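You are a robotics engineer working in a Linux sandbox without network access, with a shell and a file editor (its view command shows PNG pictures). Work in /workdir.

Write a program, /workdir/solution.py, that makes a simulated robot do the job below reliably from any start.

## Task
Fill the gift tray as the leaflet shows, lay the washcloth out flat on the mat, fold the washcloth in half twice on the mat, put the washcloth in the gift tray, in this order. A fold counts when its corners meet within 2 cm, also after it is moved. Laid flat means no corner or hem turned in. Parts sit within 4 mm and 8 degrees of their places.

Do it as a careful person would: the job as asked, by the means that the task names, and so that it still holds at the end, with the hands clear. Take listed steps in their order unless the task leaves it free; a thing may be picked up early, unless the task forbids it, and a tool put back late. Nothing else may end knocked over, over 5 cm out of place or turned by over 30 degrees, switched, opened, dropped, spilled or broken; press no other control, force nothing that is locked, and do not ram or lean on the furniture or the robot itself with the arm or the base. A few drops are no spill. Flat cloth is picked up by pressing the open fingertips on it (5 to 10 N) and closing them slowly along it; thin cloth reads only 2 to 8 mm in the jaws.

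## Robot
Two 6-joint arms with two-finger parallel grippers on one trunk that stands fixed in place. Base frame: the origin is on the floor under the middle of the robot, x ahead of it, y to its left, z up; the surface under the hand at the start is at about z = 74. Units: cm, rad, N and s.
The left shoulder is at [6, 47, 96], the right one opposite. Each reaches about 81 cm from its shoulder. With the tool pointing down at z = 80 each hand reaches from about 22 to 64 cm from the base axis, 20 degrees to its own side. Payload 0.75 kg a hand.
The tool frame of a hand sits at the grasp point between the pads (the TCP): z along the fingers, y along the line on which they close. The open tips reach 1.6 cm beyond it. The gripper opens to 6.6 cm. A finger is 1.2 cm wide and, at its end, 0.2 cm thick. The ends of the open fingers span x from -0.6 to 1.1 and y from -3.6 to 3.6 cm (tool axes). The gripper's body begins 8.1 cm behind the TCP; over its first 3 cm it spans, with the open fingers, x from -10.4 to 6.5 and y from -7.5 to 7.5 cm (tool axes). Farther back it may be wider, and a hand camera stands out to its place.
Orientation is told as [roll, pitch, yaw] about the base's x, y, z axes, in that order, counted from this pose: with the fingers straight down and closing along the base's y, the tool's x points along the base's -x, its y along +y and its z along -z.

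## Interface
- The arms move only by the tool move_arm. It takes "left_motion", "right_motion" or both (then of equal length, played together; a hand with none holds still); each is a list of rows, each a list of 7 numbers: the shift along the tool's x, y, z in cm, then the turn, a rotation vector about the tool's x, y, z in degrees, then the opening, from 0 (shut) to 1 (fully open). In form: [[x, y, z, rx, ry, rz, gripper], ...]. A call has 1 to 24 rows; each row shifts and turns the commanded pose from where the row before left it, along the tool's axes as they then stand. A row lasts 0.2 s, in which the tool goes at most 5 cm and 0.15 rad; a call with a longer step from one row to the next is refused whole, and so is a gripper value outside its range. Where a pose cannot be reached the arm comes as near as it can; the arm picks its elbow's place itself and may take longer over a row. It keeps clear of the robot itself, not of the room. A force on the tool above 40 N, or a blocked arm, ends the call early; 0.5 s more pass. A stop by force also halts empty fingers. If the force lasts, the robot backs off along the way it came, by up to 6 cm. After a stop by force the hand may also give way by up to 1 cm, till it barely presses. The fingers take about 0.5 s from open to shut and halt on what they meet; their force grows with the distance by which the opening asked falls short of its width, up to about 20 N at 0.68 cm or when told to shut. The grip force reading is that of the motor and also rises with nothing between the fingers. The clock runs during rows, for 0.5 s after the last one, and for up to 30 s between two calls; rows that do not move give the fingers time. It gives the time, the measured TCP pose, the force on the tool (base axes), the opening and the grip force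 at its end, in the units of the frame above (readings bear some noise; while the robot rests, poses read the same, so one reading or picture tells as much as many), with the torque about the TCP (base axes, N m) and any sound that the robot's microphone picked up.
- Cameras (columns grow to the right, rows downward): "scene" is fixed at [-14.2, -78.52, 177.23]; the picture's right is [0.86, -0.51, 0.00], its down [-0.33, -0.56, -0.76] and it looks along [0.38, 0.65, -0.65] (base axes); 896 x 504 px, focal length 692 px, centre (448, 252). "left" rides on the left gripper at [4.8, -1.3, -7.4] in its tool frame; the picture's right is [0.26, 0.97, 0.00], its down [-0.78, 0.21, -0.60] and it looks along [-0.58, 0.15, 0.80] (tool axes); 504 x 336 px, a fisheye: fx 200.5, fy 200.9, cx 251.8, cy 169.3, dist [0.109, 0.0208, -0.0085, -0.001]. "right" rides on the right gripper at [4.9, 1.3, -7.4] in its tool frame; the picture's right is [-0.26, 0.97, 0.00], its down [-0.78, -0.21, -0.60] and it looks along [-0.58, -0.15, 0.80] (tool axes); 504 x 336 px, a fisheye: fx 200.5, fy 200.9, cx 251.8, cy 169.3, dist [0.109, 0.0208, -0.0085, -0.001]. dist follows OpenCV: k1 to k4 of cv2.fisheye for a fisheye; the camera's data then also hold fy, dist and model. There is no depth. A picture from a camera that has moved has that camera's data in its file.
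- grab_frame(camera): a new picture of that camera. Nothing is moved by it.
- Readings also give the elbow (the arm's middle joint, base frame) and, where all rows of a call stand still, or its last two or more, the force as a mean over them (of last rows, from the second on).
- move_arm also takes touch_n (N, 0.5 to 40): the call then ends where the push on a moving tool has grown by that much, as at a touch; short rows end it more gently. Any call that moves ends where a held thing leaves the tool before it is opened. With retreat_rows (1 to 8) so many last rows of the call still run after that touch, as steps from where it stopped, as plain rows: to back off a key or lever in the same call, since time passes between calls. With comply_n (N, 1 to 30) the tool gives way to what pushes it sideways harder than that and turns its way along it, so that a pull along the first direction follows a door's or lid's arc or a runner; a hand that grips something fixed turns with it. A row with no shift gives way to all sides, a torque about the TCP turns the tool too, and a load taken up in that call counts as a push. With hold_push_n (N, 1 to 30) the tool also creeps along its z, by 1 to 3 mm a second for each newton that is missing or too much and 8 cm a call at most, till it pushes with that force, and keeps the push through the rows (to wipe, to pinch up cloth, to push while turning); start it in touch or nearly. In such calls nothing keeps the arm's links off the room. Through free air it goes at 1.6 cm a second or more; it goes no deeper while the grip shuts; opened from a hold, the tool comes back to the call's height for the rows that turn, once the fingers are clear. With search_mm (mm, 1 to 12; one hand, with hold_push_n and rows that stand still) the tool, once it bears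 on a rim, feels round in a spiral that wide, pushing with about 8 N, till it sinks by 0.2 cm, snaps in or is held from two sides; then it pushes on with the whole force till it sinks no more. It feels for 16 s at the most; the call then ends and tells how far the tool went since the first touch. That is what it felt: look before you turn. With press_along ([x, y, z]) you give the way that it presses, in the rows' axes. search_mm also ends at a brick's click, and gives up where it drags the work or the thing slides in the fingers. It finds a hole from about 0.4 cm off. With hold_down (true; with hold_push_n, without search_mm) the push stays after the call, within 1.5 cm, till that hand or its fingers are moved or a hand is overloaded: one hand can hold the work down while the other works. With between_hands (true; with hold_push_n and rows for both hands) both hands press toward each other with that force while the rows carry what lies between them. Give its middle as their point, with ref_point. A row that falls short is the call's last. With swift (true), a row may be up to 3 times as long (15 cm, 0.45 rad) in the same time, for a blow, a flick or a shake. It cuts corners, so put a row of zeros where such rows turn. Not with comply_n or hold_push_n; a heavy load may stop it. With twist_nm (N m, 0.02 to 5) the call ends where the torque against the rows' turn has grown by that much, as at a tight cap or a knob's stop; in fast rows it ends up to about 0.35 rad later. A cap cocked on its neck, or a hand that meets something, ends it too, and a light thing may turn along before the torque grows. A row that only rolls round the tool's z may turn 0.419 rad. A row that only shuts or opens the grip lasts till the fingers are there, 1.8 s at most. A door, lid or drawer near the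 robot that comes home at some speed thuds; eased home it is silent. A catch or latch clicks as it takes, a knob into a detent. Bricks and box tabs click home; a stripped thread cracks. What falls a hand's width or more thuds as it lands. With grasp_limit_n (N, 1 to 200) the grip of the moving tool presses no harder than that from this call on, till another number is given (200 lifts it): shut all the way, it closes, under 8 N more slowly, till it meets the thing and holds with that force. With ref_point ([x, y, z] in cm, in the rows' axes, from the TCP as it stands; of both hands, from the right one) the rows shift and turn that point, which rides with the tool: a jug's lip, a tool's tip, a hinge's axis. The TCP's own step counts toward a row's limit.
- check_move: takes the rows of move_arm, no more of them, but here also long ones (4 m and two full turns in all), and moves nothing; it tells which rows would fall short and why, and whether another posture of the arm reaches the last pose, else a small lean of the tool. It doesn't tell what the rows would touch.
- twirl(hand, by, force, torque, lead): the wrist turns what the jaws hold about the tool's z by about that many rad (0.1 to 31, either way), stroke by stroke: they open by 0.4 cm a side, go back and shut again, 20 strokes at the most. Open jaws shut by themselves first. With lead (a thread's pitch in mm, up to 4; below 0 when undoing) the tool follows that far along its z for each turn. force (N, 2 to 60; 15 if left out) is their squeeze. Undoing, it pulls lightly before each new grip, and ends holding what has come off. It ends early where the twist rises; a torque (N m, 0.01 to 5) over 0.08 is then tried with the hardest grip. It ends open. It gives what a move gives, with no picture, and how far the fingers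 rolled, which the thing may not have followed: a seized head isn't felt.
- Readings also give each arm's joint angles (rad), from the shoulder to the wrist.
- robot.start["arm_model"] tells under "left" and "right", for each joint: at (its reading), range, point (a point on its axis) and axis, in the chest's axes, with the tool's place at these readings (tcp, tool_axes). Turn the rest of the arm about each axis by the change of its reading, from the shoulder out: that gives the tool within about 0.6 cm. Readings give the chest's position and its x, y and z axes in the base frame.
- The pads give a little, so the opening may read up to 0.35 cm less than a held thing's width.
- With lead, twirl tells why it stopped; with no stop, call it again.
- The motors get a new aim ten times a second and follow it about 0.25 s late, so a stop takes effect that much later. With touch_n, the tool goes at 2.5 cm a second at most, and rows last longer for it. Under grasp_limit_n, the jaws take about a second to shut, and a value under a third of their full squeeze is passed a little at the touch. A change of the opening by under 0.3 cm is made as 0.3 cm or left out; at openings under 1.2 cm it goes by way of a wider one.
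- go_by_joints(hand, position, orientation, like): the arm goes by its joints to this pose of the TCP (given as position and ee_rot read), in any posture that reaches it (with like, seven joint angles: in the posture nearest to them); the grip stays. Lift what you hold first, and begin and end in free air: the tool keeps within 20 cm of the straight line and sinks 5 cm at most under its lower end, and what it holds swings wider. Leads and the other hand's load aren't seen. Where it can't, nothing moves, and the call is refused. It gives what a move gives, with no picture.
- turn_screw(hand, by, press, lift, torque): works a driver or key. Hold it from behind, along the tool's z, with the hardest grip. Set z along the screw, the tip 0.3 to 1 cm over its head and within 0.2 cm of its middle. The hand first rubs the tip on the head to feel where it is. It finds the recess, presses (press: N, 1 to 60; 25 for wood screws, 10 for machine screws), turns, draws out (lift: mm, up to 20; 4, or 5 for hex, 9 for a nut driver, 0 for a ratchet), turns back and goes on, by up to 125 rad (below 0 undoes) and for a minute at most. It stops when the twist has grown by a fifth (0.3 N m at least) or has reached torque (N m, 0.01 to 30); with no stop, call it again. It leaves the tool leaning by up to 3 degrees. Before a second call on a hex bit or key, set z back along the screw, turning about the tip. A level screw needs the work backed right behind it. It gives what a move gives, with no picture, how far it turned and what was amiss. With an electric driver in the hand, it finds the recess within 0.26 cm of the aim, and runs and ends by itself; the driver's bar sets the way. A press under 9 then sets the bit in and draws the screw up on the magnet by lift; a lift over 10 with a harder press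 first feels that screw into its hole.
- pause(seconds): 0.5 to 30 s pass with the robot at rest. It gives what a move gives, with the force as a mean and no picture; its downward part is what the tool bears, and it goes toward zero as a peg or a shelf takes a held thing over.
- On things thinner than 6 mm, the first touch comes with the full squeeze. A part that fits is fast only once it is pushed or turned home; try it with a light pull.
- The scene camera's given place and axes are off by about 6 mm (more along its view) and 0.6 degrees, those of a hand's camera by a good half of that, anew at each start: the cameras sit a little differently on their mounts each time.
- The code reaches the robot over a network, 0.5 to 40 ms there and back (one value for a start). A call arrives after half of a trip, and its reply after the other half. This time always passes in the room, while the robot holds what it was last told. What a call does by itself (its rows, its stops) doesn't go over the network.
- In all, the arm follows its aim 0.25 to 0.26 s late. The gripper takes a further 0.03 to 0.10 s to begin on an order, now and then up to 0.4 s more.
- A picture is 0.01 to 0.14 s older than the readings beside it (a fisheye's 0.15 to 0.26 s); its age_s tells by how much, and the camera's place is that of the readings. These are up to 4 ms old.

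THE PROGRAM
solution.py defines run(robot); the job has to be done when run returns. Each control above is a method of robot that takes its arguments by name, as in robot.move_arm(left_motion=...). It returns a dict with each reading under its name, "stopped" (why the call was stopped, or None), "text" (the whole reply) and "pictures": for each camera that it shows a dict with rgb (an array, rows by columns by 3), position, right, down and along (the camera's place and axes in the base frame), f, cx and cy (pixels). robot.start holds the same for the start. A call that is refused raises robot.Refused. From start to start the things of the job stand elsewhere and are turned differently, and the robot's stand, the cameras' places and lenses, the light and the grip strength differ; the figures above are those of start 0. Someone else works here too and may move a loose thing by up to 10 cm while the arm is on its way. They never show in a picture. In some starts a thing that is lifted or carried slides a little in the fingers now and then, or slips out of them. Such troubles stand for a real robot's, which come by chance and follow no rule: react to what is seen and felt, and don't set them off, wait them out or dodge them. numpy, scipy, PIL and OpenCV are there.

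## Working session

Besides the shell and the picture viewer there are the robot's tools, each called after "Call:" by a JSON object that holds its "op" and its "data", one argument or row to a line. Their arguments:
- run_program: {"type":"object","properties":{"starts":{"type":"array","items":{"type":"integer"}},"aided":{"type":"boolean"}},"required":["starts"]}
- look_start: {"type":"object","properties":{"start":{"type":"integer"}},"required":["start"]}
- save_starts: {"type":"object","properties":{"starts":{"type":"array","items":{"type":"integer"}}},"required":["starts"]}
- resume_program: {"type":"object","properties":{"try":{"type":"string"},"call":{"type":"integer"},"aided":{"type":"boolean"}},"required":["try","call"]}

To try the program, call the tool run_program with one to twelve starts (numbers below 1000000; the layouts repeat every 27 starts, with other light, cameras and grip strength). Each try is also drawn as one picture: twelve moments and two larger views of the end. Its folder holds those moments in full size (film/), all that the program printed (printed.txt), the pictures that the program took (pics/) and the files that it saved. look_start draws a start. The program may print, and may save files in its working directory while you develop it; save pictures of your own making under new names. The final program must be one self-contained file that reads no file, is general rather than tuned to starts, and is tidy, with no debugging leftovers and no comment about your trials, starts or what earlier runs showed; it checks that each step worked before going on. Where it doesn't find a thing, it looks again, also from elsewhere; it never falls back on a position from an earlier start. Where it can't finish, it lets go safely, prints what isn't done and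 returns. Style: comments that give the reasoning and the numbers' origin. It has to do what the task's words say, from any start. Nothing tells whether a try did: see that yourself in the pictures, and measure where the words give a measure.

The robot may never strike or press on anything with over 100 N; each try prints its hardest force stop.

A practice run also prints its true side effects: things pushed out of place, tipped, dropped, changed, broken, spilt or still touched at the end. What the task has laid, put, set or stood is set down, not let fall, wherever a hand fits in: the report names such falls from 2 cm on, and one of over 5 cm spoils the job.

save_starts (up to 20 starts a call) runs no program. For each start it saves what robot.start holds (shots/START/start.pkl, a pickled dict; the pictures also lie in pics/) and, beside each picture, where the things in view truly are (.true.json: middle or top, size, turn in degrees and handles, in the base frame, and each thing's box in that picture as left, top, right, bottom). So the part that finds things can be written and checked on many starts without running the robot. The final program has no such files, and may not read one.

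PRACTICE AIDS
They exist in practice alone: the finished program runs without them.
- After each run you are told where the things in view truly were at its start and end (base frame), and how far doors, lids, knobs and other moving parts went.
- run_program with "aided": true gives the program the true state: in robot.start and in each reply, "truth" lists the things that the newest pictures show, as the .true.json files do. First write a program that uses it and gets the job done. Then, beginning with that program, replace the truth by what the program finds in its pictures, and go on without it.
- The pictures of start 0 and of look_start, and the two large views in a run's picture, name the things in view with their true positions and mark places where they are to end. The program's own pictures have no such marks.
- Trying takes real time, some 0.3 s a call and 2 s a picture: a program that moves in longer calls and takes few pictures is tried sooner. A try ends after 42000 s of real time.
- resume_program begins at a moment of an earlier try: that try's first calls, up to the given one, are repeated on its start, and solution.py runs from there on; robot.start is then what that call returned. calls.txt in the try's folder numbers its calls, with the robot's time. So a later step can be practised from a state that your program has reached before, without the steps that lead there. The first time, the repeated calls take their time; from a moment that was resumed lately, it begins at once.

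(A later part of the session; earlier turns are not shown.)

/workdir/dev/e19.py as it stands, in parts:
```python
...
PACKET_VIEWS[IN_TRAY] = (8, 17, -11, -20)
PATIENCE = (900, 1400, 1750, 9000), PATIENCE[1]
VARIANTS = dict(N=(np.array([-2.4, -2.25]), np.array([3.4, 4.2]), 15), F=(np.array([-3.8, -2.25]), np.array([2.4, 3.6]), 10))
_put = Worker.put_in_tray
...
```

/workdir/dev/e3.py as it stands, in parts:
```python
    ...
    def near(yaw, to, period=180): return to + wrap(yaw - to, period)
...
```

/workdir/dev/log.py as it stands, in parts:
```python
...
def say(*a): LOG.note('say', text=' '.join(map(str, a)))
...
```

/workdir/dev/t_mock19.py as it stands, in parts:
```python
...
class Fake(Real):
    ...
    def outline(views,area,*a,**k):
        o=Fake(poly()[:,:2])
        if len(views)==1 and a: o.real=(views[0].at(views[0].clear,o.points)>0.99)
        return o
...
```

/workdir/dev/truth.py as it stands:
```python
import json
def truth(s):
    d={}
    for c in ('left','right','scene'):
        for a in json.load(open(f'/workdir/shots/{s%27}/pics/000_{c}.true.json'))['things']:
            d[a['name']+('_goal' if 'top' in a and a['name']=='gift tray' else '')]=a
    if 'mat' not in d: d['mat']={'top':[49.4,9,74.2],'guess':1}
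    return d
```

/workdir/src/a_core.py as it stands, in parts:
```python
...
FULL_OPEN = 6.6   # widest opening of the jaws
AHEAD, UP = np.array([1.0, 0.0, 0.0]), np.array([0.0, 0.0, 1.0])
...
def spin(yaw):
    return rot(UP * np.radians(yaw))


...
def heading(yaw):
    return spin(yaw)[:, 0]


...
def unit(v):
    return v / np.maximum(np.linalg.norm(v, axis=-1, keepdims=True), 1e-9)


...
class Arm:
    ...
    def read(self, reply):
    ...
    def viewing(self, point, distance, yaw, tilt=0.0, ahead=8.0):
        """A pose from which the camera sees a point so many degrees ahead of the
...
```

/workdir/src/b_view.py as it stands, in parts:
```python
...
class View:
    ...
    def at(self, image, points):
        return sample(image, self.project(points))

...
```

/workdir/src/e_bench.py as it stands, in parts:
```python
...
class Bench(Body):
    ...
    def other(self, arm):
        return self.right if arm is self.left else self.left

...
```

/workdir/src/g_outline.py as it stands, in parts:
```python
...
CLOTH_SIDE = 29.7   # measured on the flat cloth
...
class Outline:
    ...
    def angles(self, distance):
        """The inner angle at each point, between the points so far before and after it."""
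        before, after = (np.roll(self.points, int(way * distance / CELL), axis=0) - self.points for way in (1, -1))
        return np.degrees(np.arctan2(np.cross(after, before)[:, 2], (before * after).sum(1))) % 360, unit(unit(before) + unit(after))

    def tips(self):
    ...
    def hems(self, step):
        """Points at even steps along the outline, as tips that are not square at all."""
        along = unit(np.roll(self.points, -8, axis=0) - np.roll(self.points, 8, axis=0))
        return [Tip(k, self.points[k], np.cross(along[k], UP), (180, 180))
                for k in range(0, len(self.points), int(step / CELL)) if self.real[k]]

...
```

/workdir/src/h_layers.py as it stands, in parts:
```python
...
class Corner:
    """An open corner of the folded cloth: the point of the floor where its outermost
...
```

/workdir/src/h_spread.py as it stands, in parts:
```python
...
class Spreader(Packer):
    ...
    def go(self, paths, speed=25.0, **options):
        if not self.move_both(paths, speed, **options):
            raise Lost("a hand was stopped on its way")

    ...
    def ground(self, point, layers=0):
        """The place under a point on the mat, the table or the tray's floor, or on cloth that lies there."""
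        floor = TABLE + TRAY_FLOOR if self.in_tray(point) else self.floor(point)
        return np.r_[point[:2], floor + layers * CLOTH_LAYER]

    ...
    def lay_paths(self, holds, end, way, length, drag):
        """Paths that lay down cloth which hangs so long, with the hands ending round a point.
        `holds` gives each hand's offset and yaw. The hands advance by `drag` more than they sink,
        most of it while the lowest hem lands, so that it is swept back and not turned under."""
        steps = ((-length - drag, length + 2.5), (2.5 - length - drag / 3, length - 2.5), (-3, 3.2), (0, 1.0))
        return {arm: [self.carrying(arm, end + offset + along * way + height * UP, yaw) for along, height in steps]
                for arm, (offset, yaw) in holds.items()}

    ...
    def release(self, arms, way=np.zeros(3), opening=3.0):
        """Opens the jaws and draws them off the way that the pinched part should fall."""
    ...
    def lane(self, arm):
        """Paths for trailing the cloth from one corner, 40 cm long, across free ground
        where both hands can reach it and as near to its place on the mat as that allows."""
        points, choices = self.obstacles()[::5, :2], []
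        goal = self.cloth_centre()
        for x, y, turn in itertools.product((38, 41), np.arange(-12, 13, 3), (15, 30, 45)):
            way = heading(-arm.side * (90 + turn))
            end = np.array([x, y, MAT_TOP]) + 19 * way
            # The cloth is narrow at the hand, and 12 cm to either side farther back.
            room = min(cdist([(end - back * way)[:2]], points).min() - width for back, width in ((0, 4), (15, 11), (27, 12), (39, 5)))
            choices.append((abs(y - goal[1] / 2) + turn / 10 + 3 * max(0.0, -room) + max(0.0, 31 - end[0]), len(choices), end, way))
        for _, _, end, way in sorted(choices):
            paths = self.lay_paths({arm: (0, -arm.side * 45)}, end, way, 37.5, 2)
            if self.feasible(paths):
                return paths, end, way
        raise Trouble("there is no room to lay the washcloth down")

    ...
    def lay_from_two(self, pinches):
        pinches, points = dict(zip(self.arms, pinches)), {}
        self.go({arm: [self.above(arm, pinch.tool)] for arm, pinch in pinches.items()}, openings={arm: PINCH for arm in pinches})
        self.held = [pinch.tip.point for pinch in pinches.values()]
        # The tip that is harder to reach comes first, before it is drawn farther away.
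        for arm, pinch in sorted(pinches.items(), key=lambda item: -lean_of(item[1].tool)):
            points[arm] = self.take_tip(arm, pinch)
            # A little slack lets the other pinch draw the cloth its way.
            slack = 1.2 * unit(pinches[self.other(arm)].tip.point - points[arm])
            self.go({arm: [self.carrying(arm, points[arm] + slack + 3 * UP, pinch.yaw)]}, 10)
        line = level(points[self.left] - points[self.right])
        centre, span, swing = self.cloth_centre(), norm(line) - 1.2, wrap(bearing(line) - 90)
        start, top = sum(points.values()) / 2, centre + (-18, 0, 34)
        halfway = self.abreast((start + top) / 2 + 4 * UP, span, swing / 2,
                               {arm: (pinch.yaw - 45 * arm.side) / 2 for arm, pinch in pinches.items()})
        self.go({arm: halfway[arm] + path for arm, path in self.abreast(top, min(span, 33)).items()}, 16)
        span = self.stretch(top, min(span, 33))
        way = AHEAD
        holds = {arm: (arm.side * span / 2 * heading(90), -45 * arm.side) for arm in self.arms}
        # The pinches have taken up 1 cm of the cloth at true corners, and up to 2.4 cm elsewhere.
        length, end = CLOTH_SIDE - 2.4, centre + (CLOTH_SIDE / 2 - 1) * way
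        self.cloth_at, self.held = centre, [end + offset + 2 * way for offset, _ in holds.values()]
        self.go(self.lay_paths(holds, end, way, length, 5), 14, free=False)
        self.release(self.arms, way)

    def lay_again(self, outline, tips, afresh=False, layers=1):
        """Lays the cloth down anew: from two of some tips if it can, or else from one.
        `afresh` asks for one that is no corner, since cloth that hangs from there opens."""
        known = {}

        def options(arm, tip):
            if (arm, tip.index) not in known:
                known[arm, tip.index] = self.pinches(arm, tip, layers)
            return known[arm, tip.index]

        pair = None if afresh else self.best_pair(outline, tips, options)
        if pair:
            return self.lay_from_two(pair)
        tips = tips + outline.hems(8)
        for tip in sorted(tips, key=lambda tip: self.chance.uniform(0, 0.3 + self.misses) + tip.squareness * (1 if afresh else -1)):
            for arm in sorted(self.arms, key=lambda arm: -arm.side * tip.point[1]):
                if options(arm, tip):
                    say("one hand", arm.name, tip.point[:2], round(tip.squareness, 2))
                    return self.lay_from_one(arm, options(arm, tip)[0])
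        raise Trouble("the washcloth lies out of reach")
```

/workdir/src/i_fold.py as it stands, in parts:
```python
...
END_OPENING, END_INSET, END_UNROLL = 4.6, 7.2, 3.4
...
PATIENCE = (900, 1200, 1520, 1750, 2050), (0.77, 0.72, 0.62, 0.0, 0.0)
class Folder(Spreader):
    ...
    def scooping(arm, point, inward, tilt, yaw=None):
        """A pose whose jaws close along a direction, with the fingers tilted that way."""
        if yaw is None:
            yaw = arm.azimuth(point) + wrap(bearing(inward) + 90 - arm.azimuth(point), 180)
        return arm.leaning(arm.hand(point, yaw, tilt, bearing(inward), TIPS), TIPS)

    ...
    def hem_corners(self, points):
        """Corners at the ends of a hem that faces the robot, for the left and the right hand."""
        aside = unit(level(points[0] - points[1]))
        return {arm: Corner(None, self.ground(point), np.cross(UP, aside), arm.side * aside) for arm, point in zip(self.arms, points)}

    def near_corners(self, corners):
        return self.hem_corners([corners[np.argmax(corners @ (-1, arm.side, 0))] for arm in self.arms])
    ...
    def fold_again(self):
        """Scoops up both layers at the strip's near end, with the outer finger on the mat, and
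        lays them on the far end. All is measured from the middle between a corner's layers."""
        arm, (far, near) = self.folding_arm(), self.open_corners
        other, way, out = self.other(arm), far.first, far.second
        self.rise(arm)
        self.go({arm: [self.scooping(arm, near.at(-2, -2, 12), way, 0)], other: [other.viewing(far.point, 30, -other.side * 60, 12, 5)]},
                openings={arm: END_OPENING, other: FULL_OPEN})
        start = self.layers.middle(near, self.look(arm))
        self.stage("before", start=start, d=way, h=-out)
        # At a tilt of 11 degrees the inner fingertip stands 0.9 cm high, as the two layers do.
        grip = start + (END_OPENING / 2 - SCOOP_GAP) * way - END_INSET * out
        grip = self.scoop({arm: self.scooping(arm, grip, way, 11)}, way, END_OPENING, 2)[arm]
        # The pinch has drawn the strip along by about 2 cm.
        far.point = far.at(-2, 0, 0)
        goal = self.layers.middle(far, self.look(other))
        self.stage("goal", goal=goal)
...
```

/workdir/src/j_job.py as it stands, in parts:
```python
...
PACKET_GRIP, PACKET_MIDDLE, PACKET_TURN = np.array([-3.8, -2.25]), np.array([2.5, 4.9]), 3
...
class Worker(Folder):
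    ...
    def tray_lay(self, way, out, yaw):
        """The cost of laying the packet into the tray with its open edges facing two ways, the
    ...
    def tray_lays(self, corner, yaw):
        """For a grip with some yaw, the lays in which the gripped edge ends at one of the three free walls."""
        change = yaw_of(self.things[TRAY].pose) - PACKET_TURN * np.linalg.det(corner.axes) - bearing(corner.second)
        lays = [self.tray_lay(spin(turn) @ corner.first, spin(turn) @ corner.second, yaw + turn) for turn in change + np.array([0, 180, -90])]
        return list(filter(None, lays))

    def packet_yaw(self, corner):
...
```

```bash
cd /workdir && python3 - <<'E'
import re
def sub(f,a,b):
    s=open(f).read(); assert s.count(a)==1,(f,a,s.count(a)); open(f,'w').write(s.replace(a,b))
sub('src/g_outline.py','''        return np.degrees(np.arctan2(np.cross(after, before)[:, 2], (before * after).sum(1))) % 360, unit(unit(before) + unit(after))
''','''        angles = np.degrees(np.arctan2(np.cross(after, before)[:, 2], (before * after).sum(1))) % 360
        return angles, unit(unit(before) + unit(after))
''')
sub('src/g_outline.py','''        """The inner angle at each point, between the points so far before and after it."""''','''        """The inner angle at each point, between the points so far before and after it, and its bisector."""''')
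sub('src/h_spread.py','''            room = min(cdist([(end - back * way)[:2]], points).min() - width for back, width in ((0, 4), (15, 11), (27, 12), (39, 5)))
            choices.append((abs(y - goal[1] / 2) + turn / 10 + 3 * max(0.0, -room) + max(0.0, 31 - end[0]), len(choices), end, way))
''','''            room = min(cdist([(end - back * way)[:2]], points).min() - width
                       for back, width in ((0, 4), (15, 11), (27, 12), (39, 5)))
            cost = abs(y - goal[1] / 2) + turn / 10 + 3 * max(0.0, -room) + max(0.0, 31 - end[0])
            choices.append((cost, len(choices), end, way))
''')
sub('src/h_spread.py','''        tips = tips + outline.hems(8)
        for tip in sorted(tips, key=lambda tip: self.chance.uniform(0, 0.3 + self.misses) + tip.squareness * (1 if afresh else -1)):
''','''        tips, liking = tips + outline.hems(8), -1 if afresh else 1
        for tip in sorted(tips, key=lambda tip: self.chance.uniform(0, 0.3 + self.misses) - liking * tip.squareness):
''')
sub('src/h_spread.py','''        way = AHEAD
        holds = {arm: (arm.side * span / 2 * heading(90), -45 * arm.side) for arm in self.arms}
        # The pinches have taken up 1 cm of the cloth at true corners, and up to 2.4 cm elsewhere.
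        length, end = CLOTH_SIDE - 2.4, centre + (CLOTH_SIDE / 2 - 1) * way
        self.cloth_at, self.held = centre, [end + offset + 2 * way for offset, _ in holds.values()]
        self.go(self.lay_paths(holds, end, way, length, 5), 14, free=False)
        self.release(self.arms, way)
''','''        holds = {arm: (arm.side * span / 2 * heading(90), -45 * arm.side) for arm in self.arms}
        # The pinches have taken up 1 cm of the cloth at true corners, and up to 2.4 cm elsewhere.
        length, end = CLOTH_SIDE - 2.4, centre + (CLOTH_SIDE / 2 - 1) * AHEAD
        self.cloth_at, self.held = centre, [end + offset + 2 * AHEAD for offset, _ in holds.values()]
        self.go(self.lay_paths(holds, end, AHEAD, length, 5), 14, free=False)
        self.release(self.arms, AHEAD)
''')
sub('src/i_fold.py','''        return {arm: Corner(None, self.ground(point), np.cross(UP, aside), arm.side * aside) for arm, point in zip(self.arms, points)}
''','''        return {arm: Corner(None, self.ground(point), np.cross(UP, aside), arm.side * aside)
                for arm, point in zip(self.arms, points)}
''')
sub('src/i_fold.py','''        self.go({arm: [self.scooping(arm, near.at(-2, -2, 12), way, 0)], other: [other.viewing(far.point, 30, -other.side * 60, 12, 5)]},
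                openings={arm: END_OPENING, other: FULL_OPEN})
''','''        ready, watching = self.scooping(arm, near.at(-2, -2, 12), way, 0), other.viewing(far.point, 30, -other.side * 60, 12, 5)
        self.go({arm: [ready], other: [watching]}, openings={arm: END_OPENING, other: FULL_OPEN})
''')
sub('src/j_job.py','''        lays = [self.tray_lay(spin(turn) @ corner.first, spin(turn) @ corner.second, yaw + turn) for turn in change + np.array([0, 180, -90])]
''','''        lays = [self.tray_lay(spin(turn) @ corner.first, spin(turn) @ corner.second, yaw + turn)
                for turn in change + np.array([0, 180, -90])]
''')
sub('dev/e19.py','''VARIANTS = dict(N=(np.array([-2.4, -2.25]), np.array([3.4, 4.2]), 15), F=(np.array([-3.8, -2.25]), np.array([2.4, 3.6]), 10))''','''VARIANTS = dict(N=(PACKET_GRIP, PACKET_MIDDLE, PACKET_TURN), F=(PACKET_GRIP, PACKET_MIDDLE, PACKET_TURN))''')
sub('dev/e19.py','''PATIENCE = (900, 1400, 1750, 9000), PATIENCE[1]
''','''Body.report = lambda self, reason: say('LOST', reason)
''')
E
dev/build.sh dev/e19.py; cat dev/mock.py | head -80; cat dev/mock_all.sh; cat dev/t_mock7b.py; cat dev/t_lays2.py
```

```text
"""Kinematics-only stand-in for the robot: catches exceptions and reach problems offline."""
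import sys; sys.path.insert(0,'/workdir/dev')
import numpy as np
from mont import load; from truth import truth
from scipy.spatial.transform import Rotation as Rot
class Mock:
    class Refused(Exception): pass
    def __init__(s,S,n):
        s.S=S; s.start=dict(load(n%27)); t=truth(n); s.tr=[dict(a,name=k.replace('_goal','')) for k,a in t.items()]; s.start['truth']=s.tr
        s.arms={h:S.Arm(h,s.start) for h in ('left','right')}; s.cmd={h:a.nominal(a.q) for h,a in s.arms.items()}; s.t=0; s.w={h:6.6 for h in s.arms}; s.hook=None; s.held={}
    def reply(s):
        r=dict(stopped=None,text='',time=s.t,truth=s.tr,pictures={})
        for h,a in s.arms.items():
            M=a.nominal(a.q); r[h+'_position']=M[:3,3].tolist(); r[h+'_ee_rot']=Rot.from_matrix(M[:3,:3]@s.S.DOWN_AXES).as_euler('xyz').tolist()
            r[h+'_joint angles']=np.insert(a.q,2,0).tolist(); r[h+'_contact_force']=[0,0,0]; r[h+'_gripper_width']=max(s.w[h],s.held.get(h,0.4)); r[h+'_gripper_force']=10
        return r
    def move_arm(s,left_motion=None,right_motion=None,**k):
        for h,rows in (('left',left_motion),('right',right_motion)):
            if rows is None: continue
            assert 1<=len(rows)<=24; a=s.arms[h]; n=len(rows)
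            for r in rows:
                assert np.linalg.norm(r[:3])<=5 and np.linalg.norm(np.radians(r[3:6]))<=0.15 or np.allclose(r[3:5],0),r
                s.cmd[h]=s.cmd[h]@s.S.from_six(np.r_[r[:3],np.radians(r[3:6])]); a.q=a.invert(s.cmd[h],a.q); s.w[h]=r[6]*6.6
                e=np.linalg.norm(s.S.to_six(s.S.inv(a.nominal(a.q))@s.cmd[h]))
                if e>0.1 or (a.q<a.range[:,0]).any() or (a.q>a.range[:,1]).any() or abs(a.q[3])>1.5 or a.q[4]<0.12: print('   !!',h,s.cmd[h][:3,3].round(),'e',round(e,2),a.q.round(2))
        s.t+=0.2*n+0.5; return s.reply()
    def pause(s,seconds): s.t+=seconds+0.5; return s.reply()
    def grab_frame(s,camera):
        if s.hook: s.hook(s)
        return dict(stopped=None,text='',truth=s.tr,pictures={})
#!/bin/bash
cd /workdir; timeout 560 python3 dev/$1 all 0 1 2 3 4 5 6 7 8 9 10 11 12 13 > /tmp/m1.txt 2>&1 &
timeout 560 python3 dev/$1 all 14 15 16 17 18 19 20 21 22 23 24 25 26 > /tmp/m2.txt 2>&1; wait; cat /tmp/m1.txt /tmp/m2.txt
import sys,os,time; sys.path.insert(0,'/workdir/dev'); sys.path.insert(0,'/workdir'); os.chdir('/tmp')
import solution as S, numpy as np, traceback
from mock import Mock
from truth import truth
N=[int(a) for a in sys.argv[1:]] or range(27)
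for n in N:
    m=Mock(S,n); S.LOG=S.Logged(m); S.G=np.eye(4); p=S.Packer(S.LOG); p.mat=S.upright(*S.LOG.truth['mat']['top'],0)
    for a in p.arms: a.lag=lambda q,w:np.zeros(6); a.lose_aim()
    T=p.things; missing=[sh.name for sh in T if S.TN[sh.name] not in S.LOG.truth]
    if missing: print(n,'missing',missing); continue
    for sh in (S.TRAY,S.INSERT,S.REST): T[sh].settle(S.tpose(sh.name),None)
    for sh in S.GIFTS: T[sh].settle(S.tpose(sh.name),T[S.TRAY])
    T[S.CARD].settle(S.tpose('card'),T[S.REST])
    w=S.LOG.truth.get('washcloth')
    if w: 
        import cv2
        hull=np.float32(w['corners'])[:,:2].copy(); g=S.level_grid((19,-70),(70,70),1.0,0).reshape(-1,3)
        g=g[[cv2.pointPolygonTest(hull,(float(x),float(y)),False)>0 for x,y,_ in g]]; p.cloth_points=np.vstack([g+[0,0,z] for z in (74.5,76,77.5)])
    def look(a):
        a.view=S.View(m.start['pictures'][a.name],a.tool@a.mount(),a); return a.view
    p.look=look; p.refit=lambda *a:True; p.find=lambda *a,**k:[]; p.spot=lambda *a,**k:True; p.seated=lambda *a:True
    ev=[]
    close=p.close_on
    def co(arm,thing,g,limit=200):
        m.held[arm.name]=g.width-0.05
        ev.append(f'{arm.name[0]}:{thing.name[:6]}'+(f'/{g.cost:.1f}' if g.cost>0.4 else '')); return close(arm,thing,g,limit)
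    p.close_on=co
    sd=p.set_down; p.set_down=lambda a,t,g:(ev.append(f'>{g[0,3]:.0f},{g[1,3]:.0f},{S.yaw_of(g):.0f}'),sd(a,t,g))
    po=p.shove; p.shove=lambda i,g:(ev.append(f'push {i.pose[0,3]:.1f}>{g[0,3]:.1f}'),po(i,g))
    lo=p.lookout
    def lk(a,t,h,mo):
        r=lo(a,t,h,mo); o=(S.inv(mo)@r)[:3,3]; ev.append(f'({o[0]:.0f},{o[1]:.0f}{"h" if o[2]>3 else ""})'); return r
    p.lookout=lk
    ev.append('shift '+str(p.tray_shift()[:2])); t0=time.process_time()
    LY=os.environ.get('LY')
    if LY:
        sh={'c':S.CANDLE,'b':S.BOTTLE,'l':S.BALM,'s':S.SOAP}[LY[0]]; pk=p.pack
        def pack(shape):
            if shape is sh and not hasattr(p,'done'):
                p.done=1; rng=np.random.default_rng(n+int(LY[2:] or 0)); 
                for _ in range(100):
                    loc=rng.uniform((-7,-10,0.5),(7,4,0.5)) if LY[1]=='t' else rng.uniform((-14,17,0),(14,22,0))
                    M=T[S.TRAY].pose@S.upright(*loc,rng.uniform(0,360))@sh.stances[-1]
                    o=p.obstacles(T[sh]); o=o[o[:,2]>74.8]
                    if S.cdist(S.apply(M,sh.points),o).min()>0.3: break
                T[sh].settle(M,T[S.TRAY] if LY[1]=='t' else None); ev.clear(); ev.append(f'LYING {loc[:2].round()} at {M[:2,3].round()}')
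                r=pk(shape); raise S.Trouble('done')
            return pk(shape)
        p.pack=pack
    p.drops=__import__("copy").copy({k:list(v) for k,v in S.DROPS.get(n,{}).items()}) if os.environ.get("DR") else {}
    try: p.fill_tray()
    except Exception as e: ev.append('EXC '+(repr(e) if isinstance(e,S.Trouble) else traceback.format_exc()[-600:]))
    print(n,' '.join(ev),'t',round(m.t),'cpu',round(time.process_time()-t0),[e[1]['text'] for e in S.LOG.log if e[0]=='note' and ('LOST' in e[1].get('text','') or 'fake' in e[1].get('text',''))][:8],flush=True)
"""How often no lay is possible when tray and packet are a little elsewhere"""
import sys,os; sys.path.insert(0,'/workdir/dev'); sys.path.insert(0,'/workdir'); os.chdir('/tmp')
import solution as S, numpy as np
from mock import Mock
R=np.random.default_rng(1)
for n in [int(a) for a in sys.argv[1:]]:
    m=Mock(S,n); S.LOG=S.Logged(m); S.G=np.eye(4); p=S.Worker(S.LOG); p.mat=S.upright(*S.LOG.truth['mat']['top'],0); T=p.things; bad=[]
    for k in range(8):
        T[S.TRAY].settle(S.tpose('tray')@S.upright(*R.normal(0,2,2),0,R.normal(0,6)),None); 'card rest' in S.LOG.truth and T[S.REST].settle(S.tpose('card rest'),None)
        T[S.TRAY].settle(S.shifted(T[S.TRAY].pose,p.tray_shift()),None); T[S.INSERT].settle(T[S.TRAY].pose@S.BAY,T[S.TRAY])
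        for g in S.GIFTS+(S.CARD,): T[g].settle(T[S.INSERT].pose@S.SEATS[g],T[S.INSERT])
        side=p.folding_arm().side; x,y=p.mat[:2,3]; hem=np.array([max(28.4,x-16.2)+R.normal(0.5,1.3),np.clip(6.5*side,y-2,y+2),74.2]); way=-side*S.heading(90); Q=S.spin(R.normal(0,4))
        c=S.Corner(2,hem+(13.3+R.normal(0,0.7))*way,Q@way,-Q@S.AHEAD)
        if hasattr(S,'VARIANTS'): S.PACKET_GRIP,S.PACKET_MIDDLE,S.PACKET_TURN=S.VARIANTS['NF'[k%2]]
        try: p.packet_yaw(c)
        except S.Lost: bad.append((k,c.point[:2].round(1).tolist(),T[S.TRAY].pose[:2,3].round().tolist(),round(S.yaw_of(T[S.TRAY].pose)),[len(p.tray_lays(c,S.bearing(c.second)+a)) for a in(90,-90)]))
    if bad: print(n,bad,flush=True)
```

```bash
cd /workdir && (LIMIT=450 timeout 560 python3 dev/t_mock19.py 0 1 2 3 4 5 6 7 8 9 10 11 12 13 > /tmp/m1.txt 2>&1 & LIMIT=450 timeout 560 python3 dev/t_mock19.py 14 15 16 17 18 19 20 21 22 23 24 25 26 > /tmp/m2.txt 2>&1; wait; cat /tmp/m1.txt /tmp/m2.txt | cut -c1-330)
```

```text
0 mat 39,9 once i1:3 i0:3 i2:5 N:12 i3:5 one two once i1:3 i0:3 i2:5 F:12 i3:5 t 367 cpu 15 []
1 mat 44,-6 once i1:3 i0:3 i2:5 F:12 i3:5 one two once i1:3 i0:3 i2:5 N:12 i3:5 t 383 cpu 14 []
2 mat 39,-1 once i1:3 i0:3 i2:5 N:12 i3:5 one two once i1:3 i0:3 i2:5 F:12 i3:5 t 412 cpu 16 []
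3 mat 39,-1 once i1:3 i0:3 i2:5 F:12 i3:5 one two once i1:3 i0:3 i2:5 N:12 i3:5 t 393 cpu 18 []
4 mat 49,9 once i1:3 i0:3 i2:5 N:12 i3:5 one two once i1:3 i0:3 i2:5 F:12 i3:5 t 379 cpu 19 []
5 mat 39,-1 once i1:3 i0:3 i2:5 F:12 i3:5 one two once i1:3 i0:3 i2:5 N:12 i3:5 t 398 cpu 19 []
6 mat 39,-1 once i1:3 i0:3 i2:5 N:12 i3:5 one two once i1:3 i0:3 i2:5 F:12 i3:5 t 399 cpu 15 []
7 mat 39,-21 once i1:3 i0:2 i2:5 F:12 i3:5 one two once i1:3 i0:2 i2:5 N:12 i3:5 t 399 cpu 14 []
8 mat 39,-11 once i1:3 i0:3 i2:5 N:12 i3:5 one two once i1:3 i0:3 i2:5 F:12 i3:5 t 391 cpu 14 []
9 mat 39,-11 once i1:3 i0:3 i2:5 F:12 i3:5 one two once i1:3 i0:3 i2:5 N:12 i3:5 t 388 cpu 14 []
10 mat 39,-6 once i1:3 i0:3 i2:5 F:12 i3:5 one two once i1:3 i0:3 i2:5 N:12 i3:5 t 388 cpu 14 []
11 mat 39,-11 once i1:3 i0:3 i2:5 F:12 i3:5 one two once i1:3 i0:3 i2:5 N:12 i3:5 t 394 cpu 14 []
12 mat 49,-11 once i1:3 i0:3 i2:5 N:12 i3:5 one two once i1:3 i0:3 i2:5 F:12 i3:5 t 384 cpu 13 []
13 mat 44,4 once i1:3 i0:3 i2:5 N:12 i3:4 one two once i1:3 i0:3 i2:5 F:12 i3:4 t 374 cpu 14 []
14 mat 39,-1 once i1:3 i0:3 i2:5 N:12 i3:5 one two once i1:3 i0:3 i2:5 F:12 i3:5 t 391 cpu 18 []
15 mat 39,-1 once i1:3 i0:3 i2:5 F:12 i3:5 one two once i1:3 i0:3 i2:5 N:12 i3:5 t 388 cpu 14 []
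16 mat 44,-6 once i1:3 i0:3 i2:5 N:12 i3:5 one two once i1:3 i0:3 i2:5 F:12 i3:5 t 384 cpu 17 []
17 mat 39,-1 once i1:3 i0:3 i2:5 F:12 i3:5 one two once i1:3 i0:3 i2:5 N:12 i3:5 t 402 cpu 21 []
18 mat 39,-1 once i1:3 i0:3 i2:5 N:12 i3:5 one two once i1:3 i0:3 i2:5 F:12 i3:5 t 398 cpu 21 []
19 mat 39,-21 once i1:3 i0:2 i2:5 F:12 i3:5 one two once i1:3 i0:2 i2:5 N:12 i3:5 t 393 cpu 16 []
20 mat 39,-1 once i1:3 i0:3 i2:5 N:12 i3:5 one two once i1:3 i0:3 i2:5 F:12 i3:5 t 390 cpu 14 []
21 mat 44,-6 once i1:3 i0:3 i2:5 F:12 i3:5 one two once i1:3 i0:3 i2:5 N:12 i3:5 t 396 cpu 14 []
22 mat 39,-11 once i1:3 i0:3 i2:5 N:12 i3:5 one two once i1:3 i0:3 i2:5 F:12 i3:5 t 386 cpu 13 []
23 mat 39,9 once i1:3 i0:3 i2:5 F:12 i3:5 one two once i1:3 i0:3 i2:5 N:12 i3:5 t 374 cpu 13 []
24 mat 49,9 once i1:3 i0:3 i2:5 N:12 i3:5 one two once i1:3 i0:3 i2:5 F:12 i3:5 t 377 cpu 13 []
25 mat 39,-11 once i1:3 i0:3 i2:5 F:12 i3:5 one two once i1:3 i0:3 i2:5 N:12 i3:5 t 386 cpu 15 []
26 mat 44,-6 once i1:3 i0:3 i2:5 N:12 i3:5 one two once i1:3 i0:3 i2:5 F:12 i3:5 t 386 cpu 13 []
```

```bash
cd /workdir && (timeout 560 python3 dev/t_mock7b.py 0 1 2 3 4 5 6 7 8 9 10 11 12 13 > /tmp/m1.txt 2>&1 & timeout 560 python3 dev/t_mock7b.py 14 15 16 17 18 19 20 21 22 23 24 25 26 > /tmp/m2.txt 2>&1; wait; cat /tmp/m1.txt /tmp/m2.txt | cut -c1-260)
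```

```text
0 shift [ 0. -6.] r:tray l:card r >30,0,-108 push 23.1>31.6 l:insert/0.6 >42,0,-87 r:insert/0.6 (-5,10h) r:card (-0,-4) r:soap (0,10) r:candle (-5,-4) r:bottle (0,4) r:lip ba (0,4) l:card r >32,41,-108 t 206 cpu 11 []
1 shift [ 2. -5.] r:tray l:insert >30,0,-89 r:insert (5,-4) l:card r >30,0,-63 r:card (-0,-4) r:soap (0,10) r:candle (0,4) r:bottle (5,4) r:lip ba (5,4) l:card r >38,22,-63 t 195 cpu 7 []
2 shift [0. 0.] push 23.2>30.2 l:insert >30,0,91 r:insert (0,-4) l:card r >30,0,-93 r:card (0,4) r:soap (0,10) r:candle (0,4) r:bottle (5,4) r:lip ba (5,4) l:card r >39,42,-93 t 195 cpu 7 []
3 shift [  1. -11.] r:tray l:card r >30,0,-125 push 25.4>27.4 l:insert/0.6 >42,0,-87 r:insert/0.6 (-5,10h) r:card (-0,-4) r:soap (0,10) r:candle (-5,-4) r:bottle (0,4) r:lip ba (0,4) l:card r >35,34,-125 t 210 cpu 16 []
4 shift [-8. -2.] r:tray l:insert >34,0,-84 r:insert (5,-4) l:card r >34,0,-57 r:card (-0,-4) r:soap (0,10) r:candle (-5,-4) r:bottle (0,4) r:lip ba (0,4) l:card r >44,38,-57 t 201 cpu 8 []
5 shift [  0. -14.] r:tray l:insert >30,0,-87 r:insert (5,-4) l:card r >30,0,-63 r:card (0,-4) r:soap (0,-4) r:candle (0,-4) r:bottle (5,4) r:lip ba (5,4) l:card r >34,40,-63 t 204 cpu 8 []
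6 shift [ 7. -7.] r:tray l:insert >30,0,-64 r:insert (-0,-4) l:card l:card r >30,0,-70 r:card (0,4) r:soap (0,-4) r:candle (0,4) r:bottle (5,4) r:lip ba (5,4) l:card r >27,30,-100 push 27.3>21.9 t 210 cpu 9 []
7 shift [  0. -15.] r:tray l:card r >34,0,-81 push 24.0>27.5 l:insert/1.6 >30,-12,-54 r:insert (0,-4) r:card (0,4) r:soap (-0,-4) r:candle (0,4) r:bottle (5,4) r:lip ba (5,4) l:card r >36,16,-111 t 199 cpu 19 []
8 shift [  0. -17.] r:tray l:insert >30,0,118 r:insert (0,-4) l:card r >30,0,-120 r:card (0,-4) r:soap (0,-4) r:candle (0,4) r:bottle (5,4) r:lip ba (0,-4) l:card r >32,29,-120 t 193 cpu 7 []
9 shift [  0. -15.] r:tray r:insert/1.2 (5,-4) l:card r >30,0,-110 r:card (0,-4) r:soap (0,-4) r:candle (-5,-4) r:bottle (0,4) r:lip ba (0,4) l:card r >38,29,-110 t 185 cpu 8 []
10 shift [  0. -10.] r:tray l:card r >30,0,-78 push 25.6>27.1 l:insert/1.7 >42,-4,93 r:insert (-0,-4) r:card (-0,4) r:soap (0,10) r:candle (0,4) r:bottle (5,4) r:lip ba (5,4) l:card r >36,34,-78 t 212 cpu 18 []
11 shift [ 11. -17.] r:tray l:card r >30,0,-74 push 22.9>27.4 l:insert >38,4,-62 r:insert/1.2 (0,-4) r:card (0,4) r:soap (0,-4) r:candle (0,4) r:bottle (5,4) r:lip ba (5,4) l:card r >36,22,-104 t 202 cpu 12 []
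12 shift [-8. -8.] r:tray l:insert >34,0,-79 r:insert (5,-4) l:card r >34,0,-118 r:card (-0,-4) r:soap (0,4h) r:candle (-5,-4) r:bottle (0,4) r:lip ba (0,4) l:card r >48,24,-118 t 199 cpu 8 []
13 shift [-5.  0.] r:tray l:insert/1.1 >30,0,-86 r:insert (5,-4) l:card r >30,0,-118 r:card (-0,-4) r:soap (0,10) r:candle (0,4) r:bottle (5,4) r:lip ba (5,4) l:card r >46,46,-118 t 203 cpu 11 []
14 shift [  0. -12.] r:tray l:insert >30,0,78 r:insert (0,-4) l:card r/0.6 >30,0,-71 r:card (0,4) r:soap (0,10) r:candle (0,4) r:bottle (5,4) r:lip ba (5,4) l:card r >32,42,-71 t 194 cpu 10 []
15 shift [  0. -15.] r:tray push 24.6>29.1 l:insert >30,0,-90 r:insert (5,-4) l:card r >30,0,-85 r:card (0,-4) r:soap (0,10) r:candle (0,4) r:bottle (5,4) r:lip ba (5,4) l:card r >36,37,-85 t 208 cpu 9 []
16 missing ['card rest']
17 shift [  0. -13.] r:tray l:card r >30,0,-81 push 24.7>28.7 l:insert/0.6 >42,0,-98 r:insert/0.7 (-5,10h) r:card (0,-4) r:soap (-0,10) r:candle (0,4) r:bottle (5,4) r:lip ba (5,4) l:card r >34,35,-81 t 204 cpu 10 []
18 shift [10. -3.] r:tray l:card r >30,0,-62 push 24.6>29.0 l:insert >38,4,-51 r:insert/1.6 (-5,10) r:card (0,-4) r:soap (0,-4) r:candle (-5,-4) r:bottle (0,4) r:lip ba (0,-4) l:card r >38,42,-62 t 208 cpu 12 []
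19 shift [  3. -11.] r:tray l:card r >30,-4,-101 push 24.8>27.3 l:insert/3.2 >46,-8,-28 r:insert (5,-4) r:card (-0,-4) r:soap (0,10) r:candle (-5,-4) r:bottle (0,4) r:lip ba (0,4) l:card r >39,16,-101 t 214 cpu 27 []
20 shift [0. 0.] l:card r >30,0,-100 push 23.4>27.4 l:insert/0.6 >42,0,-97 r:insert/0.6 (-5,10h) r:card (0,-4) r:soap (0,-4) r:candle (-5,-4) r:bottle (0,-4) r:lip ba (0,-4) l:card r >33,27,-100 t 191 cpu 9 []
21 shift [0. 0.] l:insert >30,0,88 r:insert (-0,-4) l:card r >30,0,-61 r:card (-0,4) r:soap (0,-4) r:candle (-0,4) r:bottle (5,4) r:lip ba (5,4) l:card r >34,34,-61 t 177 cpu 7 []
22 shift [ 0. -3.] r:tray l:card r >30,0,-99 push 24.1>27.6 l:insert/0.7 >38,-4,-98 r:insert (5,-4) r:card (0,-4) r:soap (0,10) r:candle (-5,-4) r:bottle (0,4) r:lip ba (0,4) l:card r >38,30,-99 t 210 cpu 12 []
23 shift [ 0. -6.] r:tray l:insert >30,0,89 r:insert (-0,-4) l:card r/2.1 >30,0,5 r:card (0,4) r:soap (-0,-4) r:candle (-5,-4) r:bottle (0,4) r:lip ba (5,4) l:card r >31,52,-55 push 31.5>27.8 t 220 cpu 9 []
24 shift [-2. -1.] r:tray l:insert/3.6 >34,4,-85 r:insert (0,-4) l:card r >34,0,-83 r:card (0,4) r:soap (0,-4) r:candle (0,4) r:bottle (5,4) r:lip ba (5,4) l:card r >40,39,-83 t 199 cpu 17 []
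25 shift [  5. -18.] r:tray l:card r >30,0,-79 push 25.2>27.7 l:insert >38,4,-83 r:insert/0.7 (-0,-4) r:card (0,-4) r:soap (0,10) r:candle (-5,-4) r:bottle (0,4) r:lip ba (0,4) l:card r >38,29,-79 t 214 cpu 14 []
26 shift [ 3. -6.] r:tray l:insert >30,0,-89 r:insert (5,-4) l:card r >30,0,-105 r:card (0,-4) r:soap (0,-4) r:candle (-5,-4) r:bottle (0,4) r:lip ba (0,-4) l:card r >45,35,-105 t 196 cpu 8 []
```

```bash
cd /workdir && (timeout 560 python3 dev/t_lays2.py 0 1 2 3 4 5 6 7 8 9 10 11 12 13 > /tmp/m1.txt 2>&1 & timeout 560 python3 dev/t_lays2.py 14 15 16 17 18 19 20 21 22 23 24 25 26 > /tmp/m2.txt 2>&1; wait; cat /tmp/m1.txt /tmp/m2.txt | cut -c1-400)
```

```text
(no output)
```

```bash
cd /workdir && cat dev/rd.py dev/log.py | head -120; ls runs | tail -12; ls -la runs/031_start459* | head -20; cat src/b_view.py | head -150
```

```text
import sys,pickle,glob; sys.path.insert(0,'/workdir/dev')
import os,time
SRC=sorted(glob.glob('/workdir/src/[a-y]_*.py'))
exec(''.join(open(f).read() for f in SRC))
from sheet import sheet
np.set_printoptions(precision=2,suppress=True,linewidth=200)
import functools
@functools.lru_cache(2)
def _chunk(run,k): return pickle.load(open(f'/workdir/runs/{run}/pics_{k}.pkl','rb'))
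class Pic(dict):
    def __getitem__(s,key):
        v=dict.__getitem__(s,key)
        return cv2.imdecode(_chunk(s.run,v//70)[v%70],cv2.IMREAD_UNCHANGED) if key=='rgb' else v
def rd(run):
    log=pickle.load(open(f'/workdir/runs/{run}/log.pkl','rb'))
    for n,k,r in log[1:]:
        for c,p in list((r.get('pictures') or {}).items()):
            if isinstance(p['rgb'],int): r['pictures'][c]=Pic(p); r['pictures'][c].run=run
    return log
def runs(*prefixes): return sorted(f.split('/')[-2] for r in prefixes for f in glob.glob(f'/workdir/runs/{r}*/log.pkl'))
def calls(log): return [e for e in log if e[0] not in ('note','start')]
def tdict(tr): return {a['name']+('_goal' if 'top' in a and a['name']=='gift tray' else ''):a for a in tr or []}
def views(log, final=True, only=None):
    """Views of a log; calibration pictures get the final calibration"""
    st=log[0][2]; arms={h:Arm(h,st) for h in ('left','right')}; out=[]; tr=tdict(st.get('truth'))
    cal=[k for n,k,r in log if n=='note' and k['tag']=='cal']
    for n,k,r in log:
        if r.get('truth'): tr={**tr,**tdict(r['truth'])}
        if n=='grab_frame': pic=r['pictures'][k['camera']]
        if n=='note' and k['tag']=='view' and (only is None or k['n'] in only):
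            a=arms[k['arm']]; a.q=k['q']; a.errors=k['errors']; a.mounts=k['mounts']; a.width=k['width']
            if final and cal and k['n']<=cal[0]['n']: a.errors=cal[0]['errors'][a.name]; a.mounts=cal[0]['mounts'][a.name]
            v=View(pic,a.tool@a.mount(),a); v.balance(k['colour']); v.truth=tr; v.n=k['n']; v.width=a.width; out.append(v)
    return out
def bgr(v): return np.uint8(v.rgb[:,:,::-1]).copy()
def TPv(v,name): a=v.truth[name]; return upright(*a['centre'],a.get('yaw',0))
def rectify(v,F,xr,yr,res,z=0):
    X,Y=np.meshgrid(np.arange(xr[0],xr[1],res),np.arange(yr[1],yr[0],-res))
    uv=v.project(apply(F,np.stack([X,Y,np.full_like(X,z)],-1))).astype(np.float32)
    return cv2.remap(bgr(v),uv[...,0],uv[...,1],cv2.INTER_CUBIC)
def says(run, grep=''):
    for n,k,r in rd(run):
        if n=='note' and k['tag']=='say' and grep in k['text']: print(f"[{k['n']} t{k['time']:.0f}]",k['text'])
def shots(log):
    """(call number, camera, picture, scene tag)"""
    out=[]; n=0
    for i,(nm,k,r) in enumerate(log):
        if nm in('note','start'): continue
        n+=1
        if nm=='grab_frame':
            nx=log[i+1][1] if i+1<len(log) else {}
            out.append((n,k['camera'],r['pictures'][k['camera']],nx.get('name','')))
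    return out
def crop(p,P,half=130):
    C=inv(camera_pose(p)); c=apply(C,P); u=np.array([p['cx'],p['cy']])+p['f']*c[:2]/c[2]; h=int(half*140/c[2])
    im=cv2.getRectSubPix(np.ascontiguousarray(p['rgb'][:,:,::-1]),(3*h,2*h),tuple(map(float,u))); return cv2.resize(im,(504,336),interpolation=cv2.INTER_CUBIC)
def film(run,lo=0,hi=9999,cams=('scene','left','right'),cols=5,scale=0.75,P=(40,0,85),half=130,out='/workdir/dev/v.png',show=True):
    S=[s for s in shots(rd(run)) if lo<=s[0]<=hi and s[1] in cams]
    ims=[crop(p,P,half) if c=='scene' else p['rgb'][:,:,::-1] for n,c,p,t in S]; lab=[f'{run[-2:]} {n} {c[0]} {t}' for n,c,p,t in S]
    if show: sheet(ims,cols,labels=lab,scale=scale,out=out)
    return ims,lab
TN={'tray':'gift tray','insert':'wooden insert','candle':'lavender candle','bottle':'bath salts bottle','lip balm':'lip balm','soap':'honey soap','card':'gift card','card rest':'card rest'}
SHAPES=[TRAY,INSERT,CANDLE,BOTTLE,BALM,SOAP,CARD,REST]
def calG(log):
    cal=[k for n,k,r in log if n=='note' and k['tag']=='cal'][0]
    for n,k,r in log:
        t=tdict(r.get('truth'))
        if 'mat' in t: return cal['mat']@inv(upright(*t['mat']['top'],0))
def truepose(tr,sh,G):
    a=tr[TN[sh.name]]; return G@upright(*a['centre'],a['yaw'])@pose((0,0,-a['size'][2]/2))


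# ---- development only: logging wrapper ----
import pickle, traceback, time
np.set_printoptions(precision=2, suppress=True, linewidth=200)
class Logged:
    def __init__(s, robot):
        s.r = robot; s.start = robot.start; s.Refused = robot.Refused; s.log = [('start', {}, robot.start)]
        s.truth = {a['name'] + ('_goal' if 'top' in a and a['name'] == 'gift tray' else ''): a for a in robot.start.get('truth') or []}
        s.time = 0; s.n = 0
    def __getattr__(s, name):
        f = getattr(s.r, name)
        def g(**k):
            r = f(**k); s.n += 1; s.log.append((name, k, r)); s.time = r.get('time', s.time)
            for a in r.get('truth') or []:
                s.truth[a['name'] + ('_goal' if 'top' in a and a['name'] == 'gift tray' else '')] = a
            if r.get('stopped'): s.note('say', text='STOP ' + str(r['stopped']))
            if 'out of reach' in r['text']: s.note('say', text='SHORT ' + str([l for l in r['text'].split(chr(10)) if 'out of reach' in l]))
            return r
        return g
    def note(s, tag, **k): s.log.append(('note', dict(tag=tag, n=s.n, time=s.time, **k), {}))
    def save(s):
        pics = [p for _, _, r in s.log[1:] for p in (r.get('pictures') or {}).values()]
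        for k in range(0, len(pics), 70):
            pickle.dump([cv2.imencode('.png', np.ascontiguousarray(p['rgb']))[1] for p in pics[k:k + 70]], open(f'pics_{k // 70}.pkl', 'wb'))
        for k, p in enumerate(pics): p['rgb'] = k
        pickle.dump(s.log, open('log.pkl', 'wb'))
LOG = None
_look = Body.look
def _logged_look(self, arm):
    v = _look(self, arm)
    LOG.note('view', arm=arm.name, q=v.q, errors=arm.errors.copy(), mounts=list(arm.mounts), width=arm.width, camera=v.camera, tool=v.tool, colour=self.table_colour[arm.name])
    return v
Body.look = _logged_look
def say(*a): LOG.note('say', text=' '.join(map(str, a)))
def logged(main):
    def run(robot):
        global LOG
        LOG = Logged(robot); t0 = time.time()
        try: main(LOG)
        except Exception as e: LOG.note('say', text=traceback.format_exc()); print('EXC', repr(e))
        finally:
            LOG.save(); print('sim', LOG.time, 'real', round(time.time() - t0), 'cpu', round(time.process_time()))
    return run
def TP(name):
    a = LOG.truth[name]; return upright(*a['centre'], a.get('yaw', 0))
030_start433
030_start434
030_start445
031_start459
031_start460
031_start461
031_start464
031_start467
031_start469
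031_start472
031_start478
031_start483
total 232
drwxr-xr-x   4 agent agent   4096 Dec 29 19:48 .
drwxr-xr-x 177 agent agent   4096 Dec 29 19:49 ..
drwxr-xr-x   2 agent agent  36864 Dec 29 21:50 .link
drwxr-xr-x   2 agent agent  12288 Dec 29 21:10 pics
-rw-r--r--   1 agent agent     20 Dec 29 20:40 printed.txt
-rw-r--r--   1 agent agent 169514 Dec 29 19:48 solution.py


# ---------------------------------------------------------------------------
# Pictures
# ---------------------------------------------------------------------------

def finger_solids(width, margin=0.0):
    """Convex hulls of both fingers in the tool frame, as half spaces
    (normal, offset): a taper and the knuckle, fitted to their outlines."""
    solids = []
    for side in (1, -1):
        gap = width / 2
        taper = [[0, -side, 0, -gap], [0, 0, 1, TIP], [1, 0, 0.11, 1.4], [-1, 0, 0.13, 0.65],
                 [0, side, 0.38, gap + 0.86], [0, 0, -1, 7]]
        knuckle = [[0, -side, 0, -gap - 0.5], [0, side, 0, gap + 3.9], [0, 0, 1, -3.0],
                   [1, 0, -0.28, 2.97], [-1, 0, 0, 2.2], [0, 0, -1, 9]]
        solids += [np.array(solid, float) + [0, 0, 0, margin] for solid in (taper, knuckle)]
    return solids


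def entry(origin, directions, solid):
    """How far rays go till they enter a convex solid (inf where they miss it)."""
    rate = directions @ solid[:, :3].T
    t = (solid[:, 3] - solid[:, :3] @ origin) / np.where(np.abs(rate) < 1e-9, 1e-9, rate)
    near, far = np.where(rate < 0, t, 0).max(-1), np.where(rate >= 0, t, np.inf).min(-1)
    return np.where(near < far, near, np.inf)


def sample(image, pixels):
    """Bilinear values at an array of (column, row); zero outside the image."""
    flat = np.float32(pixels).reshape(-1, 2)
    padded = np.pad(flat, ((0, -len(flat) % 1024 + 1024), (0, 0))).reshape(-1, 1024, 2)
    values = cv2.remap(np.float32(image), padded, None, cv2.INTER_LINEAR)
    return values.reshape(-1, *image.shape[2:])[:len(flat)].reshape(pixels.shape[:-1] + image.shape[2:])


def disc(radius):
    return cv2.getStructuringElement(cv2.MORPH_ELLIPSE, (2 * radius + 1,) * 2)


class View:
    """One picture of a hand's fisheye camera and where it was taken from."""

    def __init__(self, picture, camera, arm):
        self.rgb = np.uint8(picture["rgb"])
        self.focal = np.array([picture["f"], picture["fy"]])
        self.centre = np.array([picture["cx"], picture["cy"]])
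        self.bend = np.r_[picture["dist"][::-1], 1.0]
        self.camera, self.arm, self.q, self.tool = camera, arm, arm.q.copy(), arm.tool
        rows, columns = self.rgb.shape[:2]
        self.pixels = np.stack(np.meshgrid(np.arange(columns), np.arange(rows)), -1).astype(np.int16)
        # Usable pixels: inside the lens circle, above the gripper's rail (which
        # crosses the lowest 45 rows) and clear of the fingers.
        coarse = self.pixels[::2, ::2]
        mount = arm.mount()
        directions = self.own_rays(coarse) @ mount[:3, :3].T
        fingers = np.any([np.isfinite(entry(mount[:3, 3], directions, solid))
                          for solid in finger_solids(arm.width, 0.08)], axis=0)
        self.fingers = cv2.resize(np.uint8(fingers), (columns, rows), interpolation=cv2.INTER_NEAREST) > 0
        self.lens = (norm(self.pixels - self.centre) < 245) & (self.pixels[..., 1] < rows - 45)
        self.clear = self.lens & ~self.fingers

    @property
    def eye(self):
        return self.camera[:3, 3]

    def own_rays(self, pixels):
        flat = (np.asarray(pixels, float) - self.centre) / self.focal
        bent = angle = np.maximum(norm(flat), 1e-9)
        for _ in range(10):
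            angle = bent / np.polyval(self.bend, np.minimum(angle, 1.4) ** 2)
        return np.concatenate([flat * (np.sin(angle) / bent)[..., None], np.cos(angle)[..., None]], -1)

    def rays(self, pixels):
        return self.own_rays(pixels) @ self.camera[:3, :3].T

    def project(self, points):
        local = apply(inv(self.camera), points)
        off_axis = np.maximum(norm(local[..., :2]), 1e-9)
        angle = np.arctan2(off_axis, local[..., 2])
        bent = angle * np.polyval(self.bend, np.minimum(angle, 1.4) ** 2)
        return self.centre + self.focal * local[..., :2] * (bent / off_axis)[..., None]

    def on_level(self, pixels, z):
        """Where the pixels' rays meet the height z (far off if they never do)."""
        rays = self.rays(pixels)
        return self.eye + rays * ((z - self.eye[2]) / np.minimum(rays[..., 2], -1e-3))[..., None]

    def at(self, image, points):
        return sample(image, self.project(points))

    def find_table_colour(self):
        """The table is the commonest bright hue within the arms' reach."""
        floor = self.on_level(self.pixels, TABLE)
        near = self.clear & (np.abs(floor[..., 0] - 42) < 22) & (np.abs(floor[..., 1]) < 60)
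        colours = cv2.blur(np.float32(self.rgb), (5, 5))[near] + 1
        colours = colours[colours[:, 1] > 1.04 * colours[:, 0]]
        greenness = colours[:, 1] ** 2 / (colours[:, 0] * colours[:, 2])
        return np.median(colours[greenness > np.percentile(greenness, 90) ** 0.7], axis=0)

    def balance(self, table_colour):
        """Takes out the camera's cast by the table's colour. In logs of red/green and
        blue/green, grey then lies at (0.18, 0.12) and each colour on a ray from it."""
        self.smooth = cv2.GaussianBlur(np.float32(self.rgb), (0, 0), 0.8)
        logs = np.log((self.smooth + 2) / (table_colour + 2))
        red, blue = logs[..., 0] - logs[..., 1] - 0.18, logs[..., 2] - logs[..., 1] - 0.12
        # In a bright picture red is the first to clip; it may then be up to 30 % higher.
        clipped = (self.smooth[..., 0] > 250) & (self.smooth[..., 2] < 225)
        red = red + np.log([1.0, 1.15, 1.3], dtype=np.float32)[:, None, None] * clipped
        self.hue, self.chroma, self.light = np.degrees(np.arctan2(blue, red)), np.hypot(red, blue), logs[..., 1].copy()
        self.masks = {}

    def mask(self, colour):
        if colour not in self.masks:
            hue, spread, weakest, strongest, darkest, lightest = COLOURS[colour]
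            fits = (np.abs(wrap(self.hue - hue)) <= spread) & (self.chroma >= weakest) & (self.chroma < strongest)
            fits = fits.any(0) & (self.light > darkest) & (self.light < lightest)
            if colour == "white":   # where red has clipped, pale wood differs from white only in blue
                fits = np.where(self.smooth[..., 0] > 250, self.smooth[..., 2] > 248, fits)
            self.masks[colour] = (self.with_sheen(fits) if colour == "cloth" else fits) & self.clear
        return self.masks[colour]

    def with_sheen(self, cloth):
        """Adds the pale patches that a lamp leaves on the cloth, and the white streaks between them.
        Their chroma lies between that of paper and that of walnut. The cloth's blurred rim is left out."""
        pale = (np.abs(self.hue[0] + 24) < 22) & (np.abs(self.chroma[0] - 0.19) < 0.09) & (self.light > -0.35) & ~cloth
        pale, solid = (cv2.morphologyEx(np.uint8(image), cv2.MORPH_OPEN, disc(size)) for image, size in ((pale, 1), (cloth, 3)))
        joined = cv2.morphologyEx(pale | solid, cv2.MORPH_CLOSE, disc(7)) & (cloth | (self.light > -0.35) & ~self.mask("table"))
        labels = cv2.connectedComponents(joined)[1]
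        return cloth | np.isin(labels, labels[(solid & joined) > 0]) & (cv2.dilate(pale, disc(7)) > 0)

    def moved_to(self, tool):
        """This picture's frame at another pose of the hand, to foresee what it would show."""
        view = copy.copy(self)
        view.tool, view.camera = tool, tool @ self.arm.mount()
        return view


# Hue and its spread, then the ranges of chroma and of light (log, against the
# table), measured on the things in bright and dim light.
COLOURS = {
    "table": (-146, 30, 0.11, 0.4, -0.75, 9),
    "mat": (140, 35, 0.05, 0.4, -9, -0.2),
    "cloth": (-18, 14, 0.24, 9, -1.5, 9),
    "walnut": (-43, 10, 0.26, 9, -1.9, 0),
    "wood": (-67, 15, 0.1, 0.5, -1.0, 9),
    "any wood": (-57, 25, 0.1, 9, -1.9, 9),   # the tray with the insert in it
    "yellow": (-86, 16, 0.36, 9, -0.8, 9),
    "purple": (58, 16, 0.18, 9, -1.2, 9),
    "pink": (15, 18, 0.13, 9, -0.8, 9),
```

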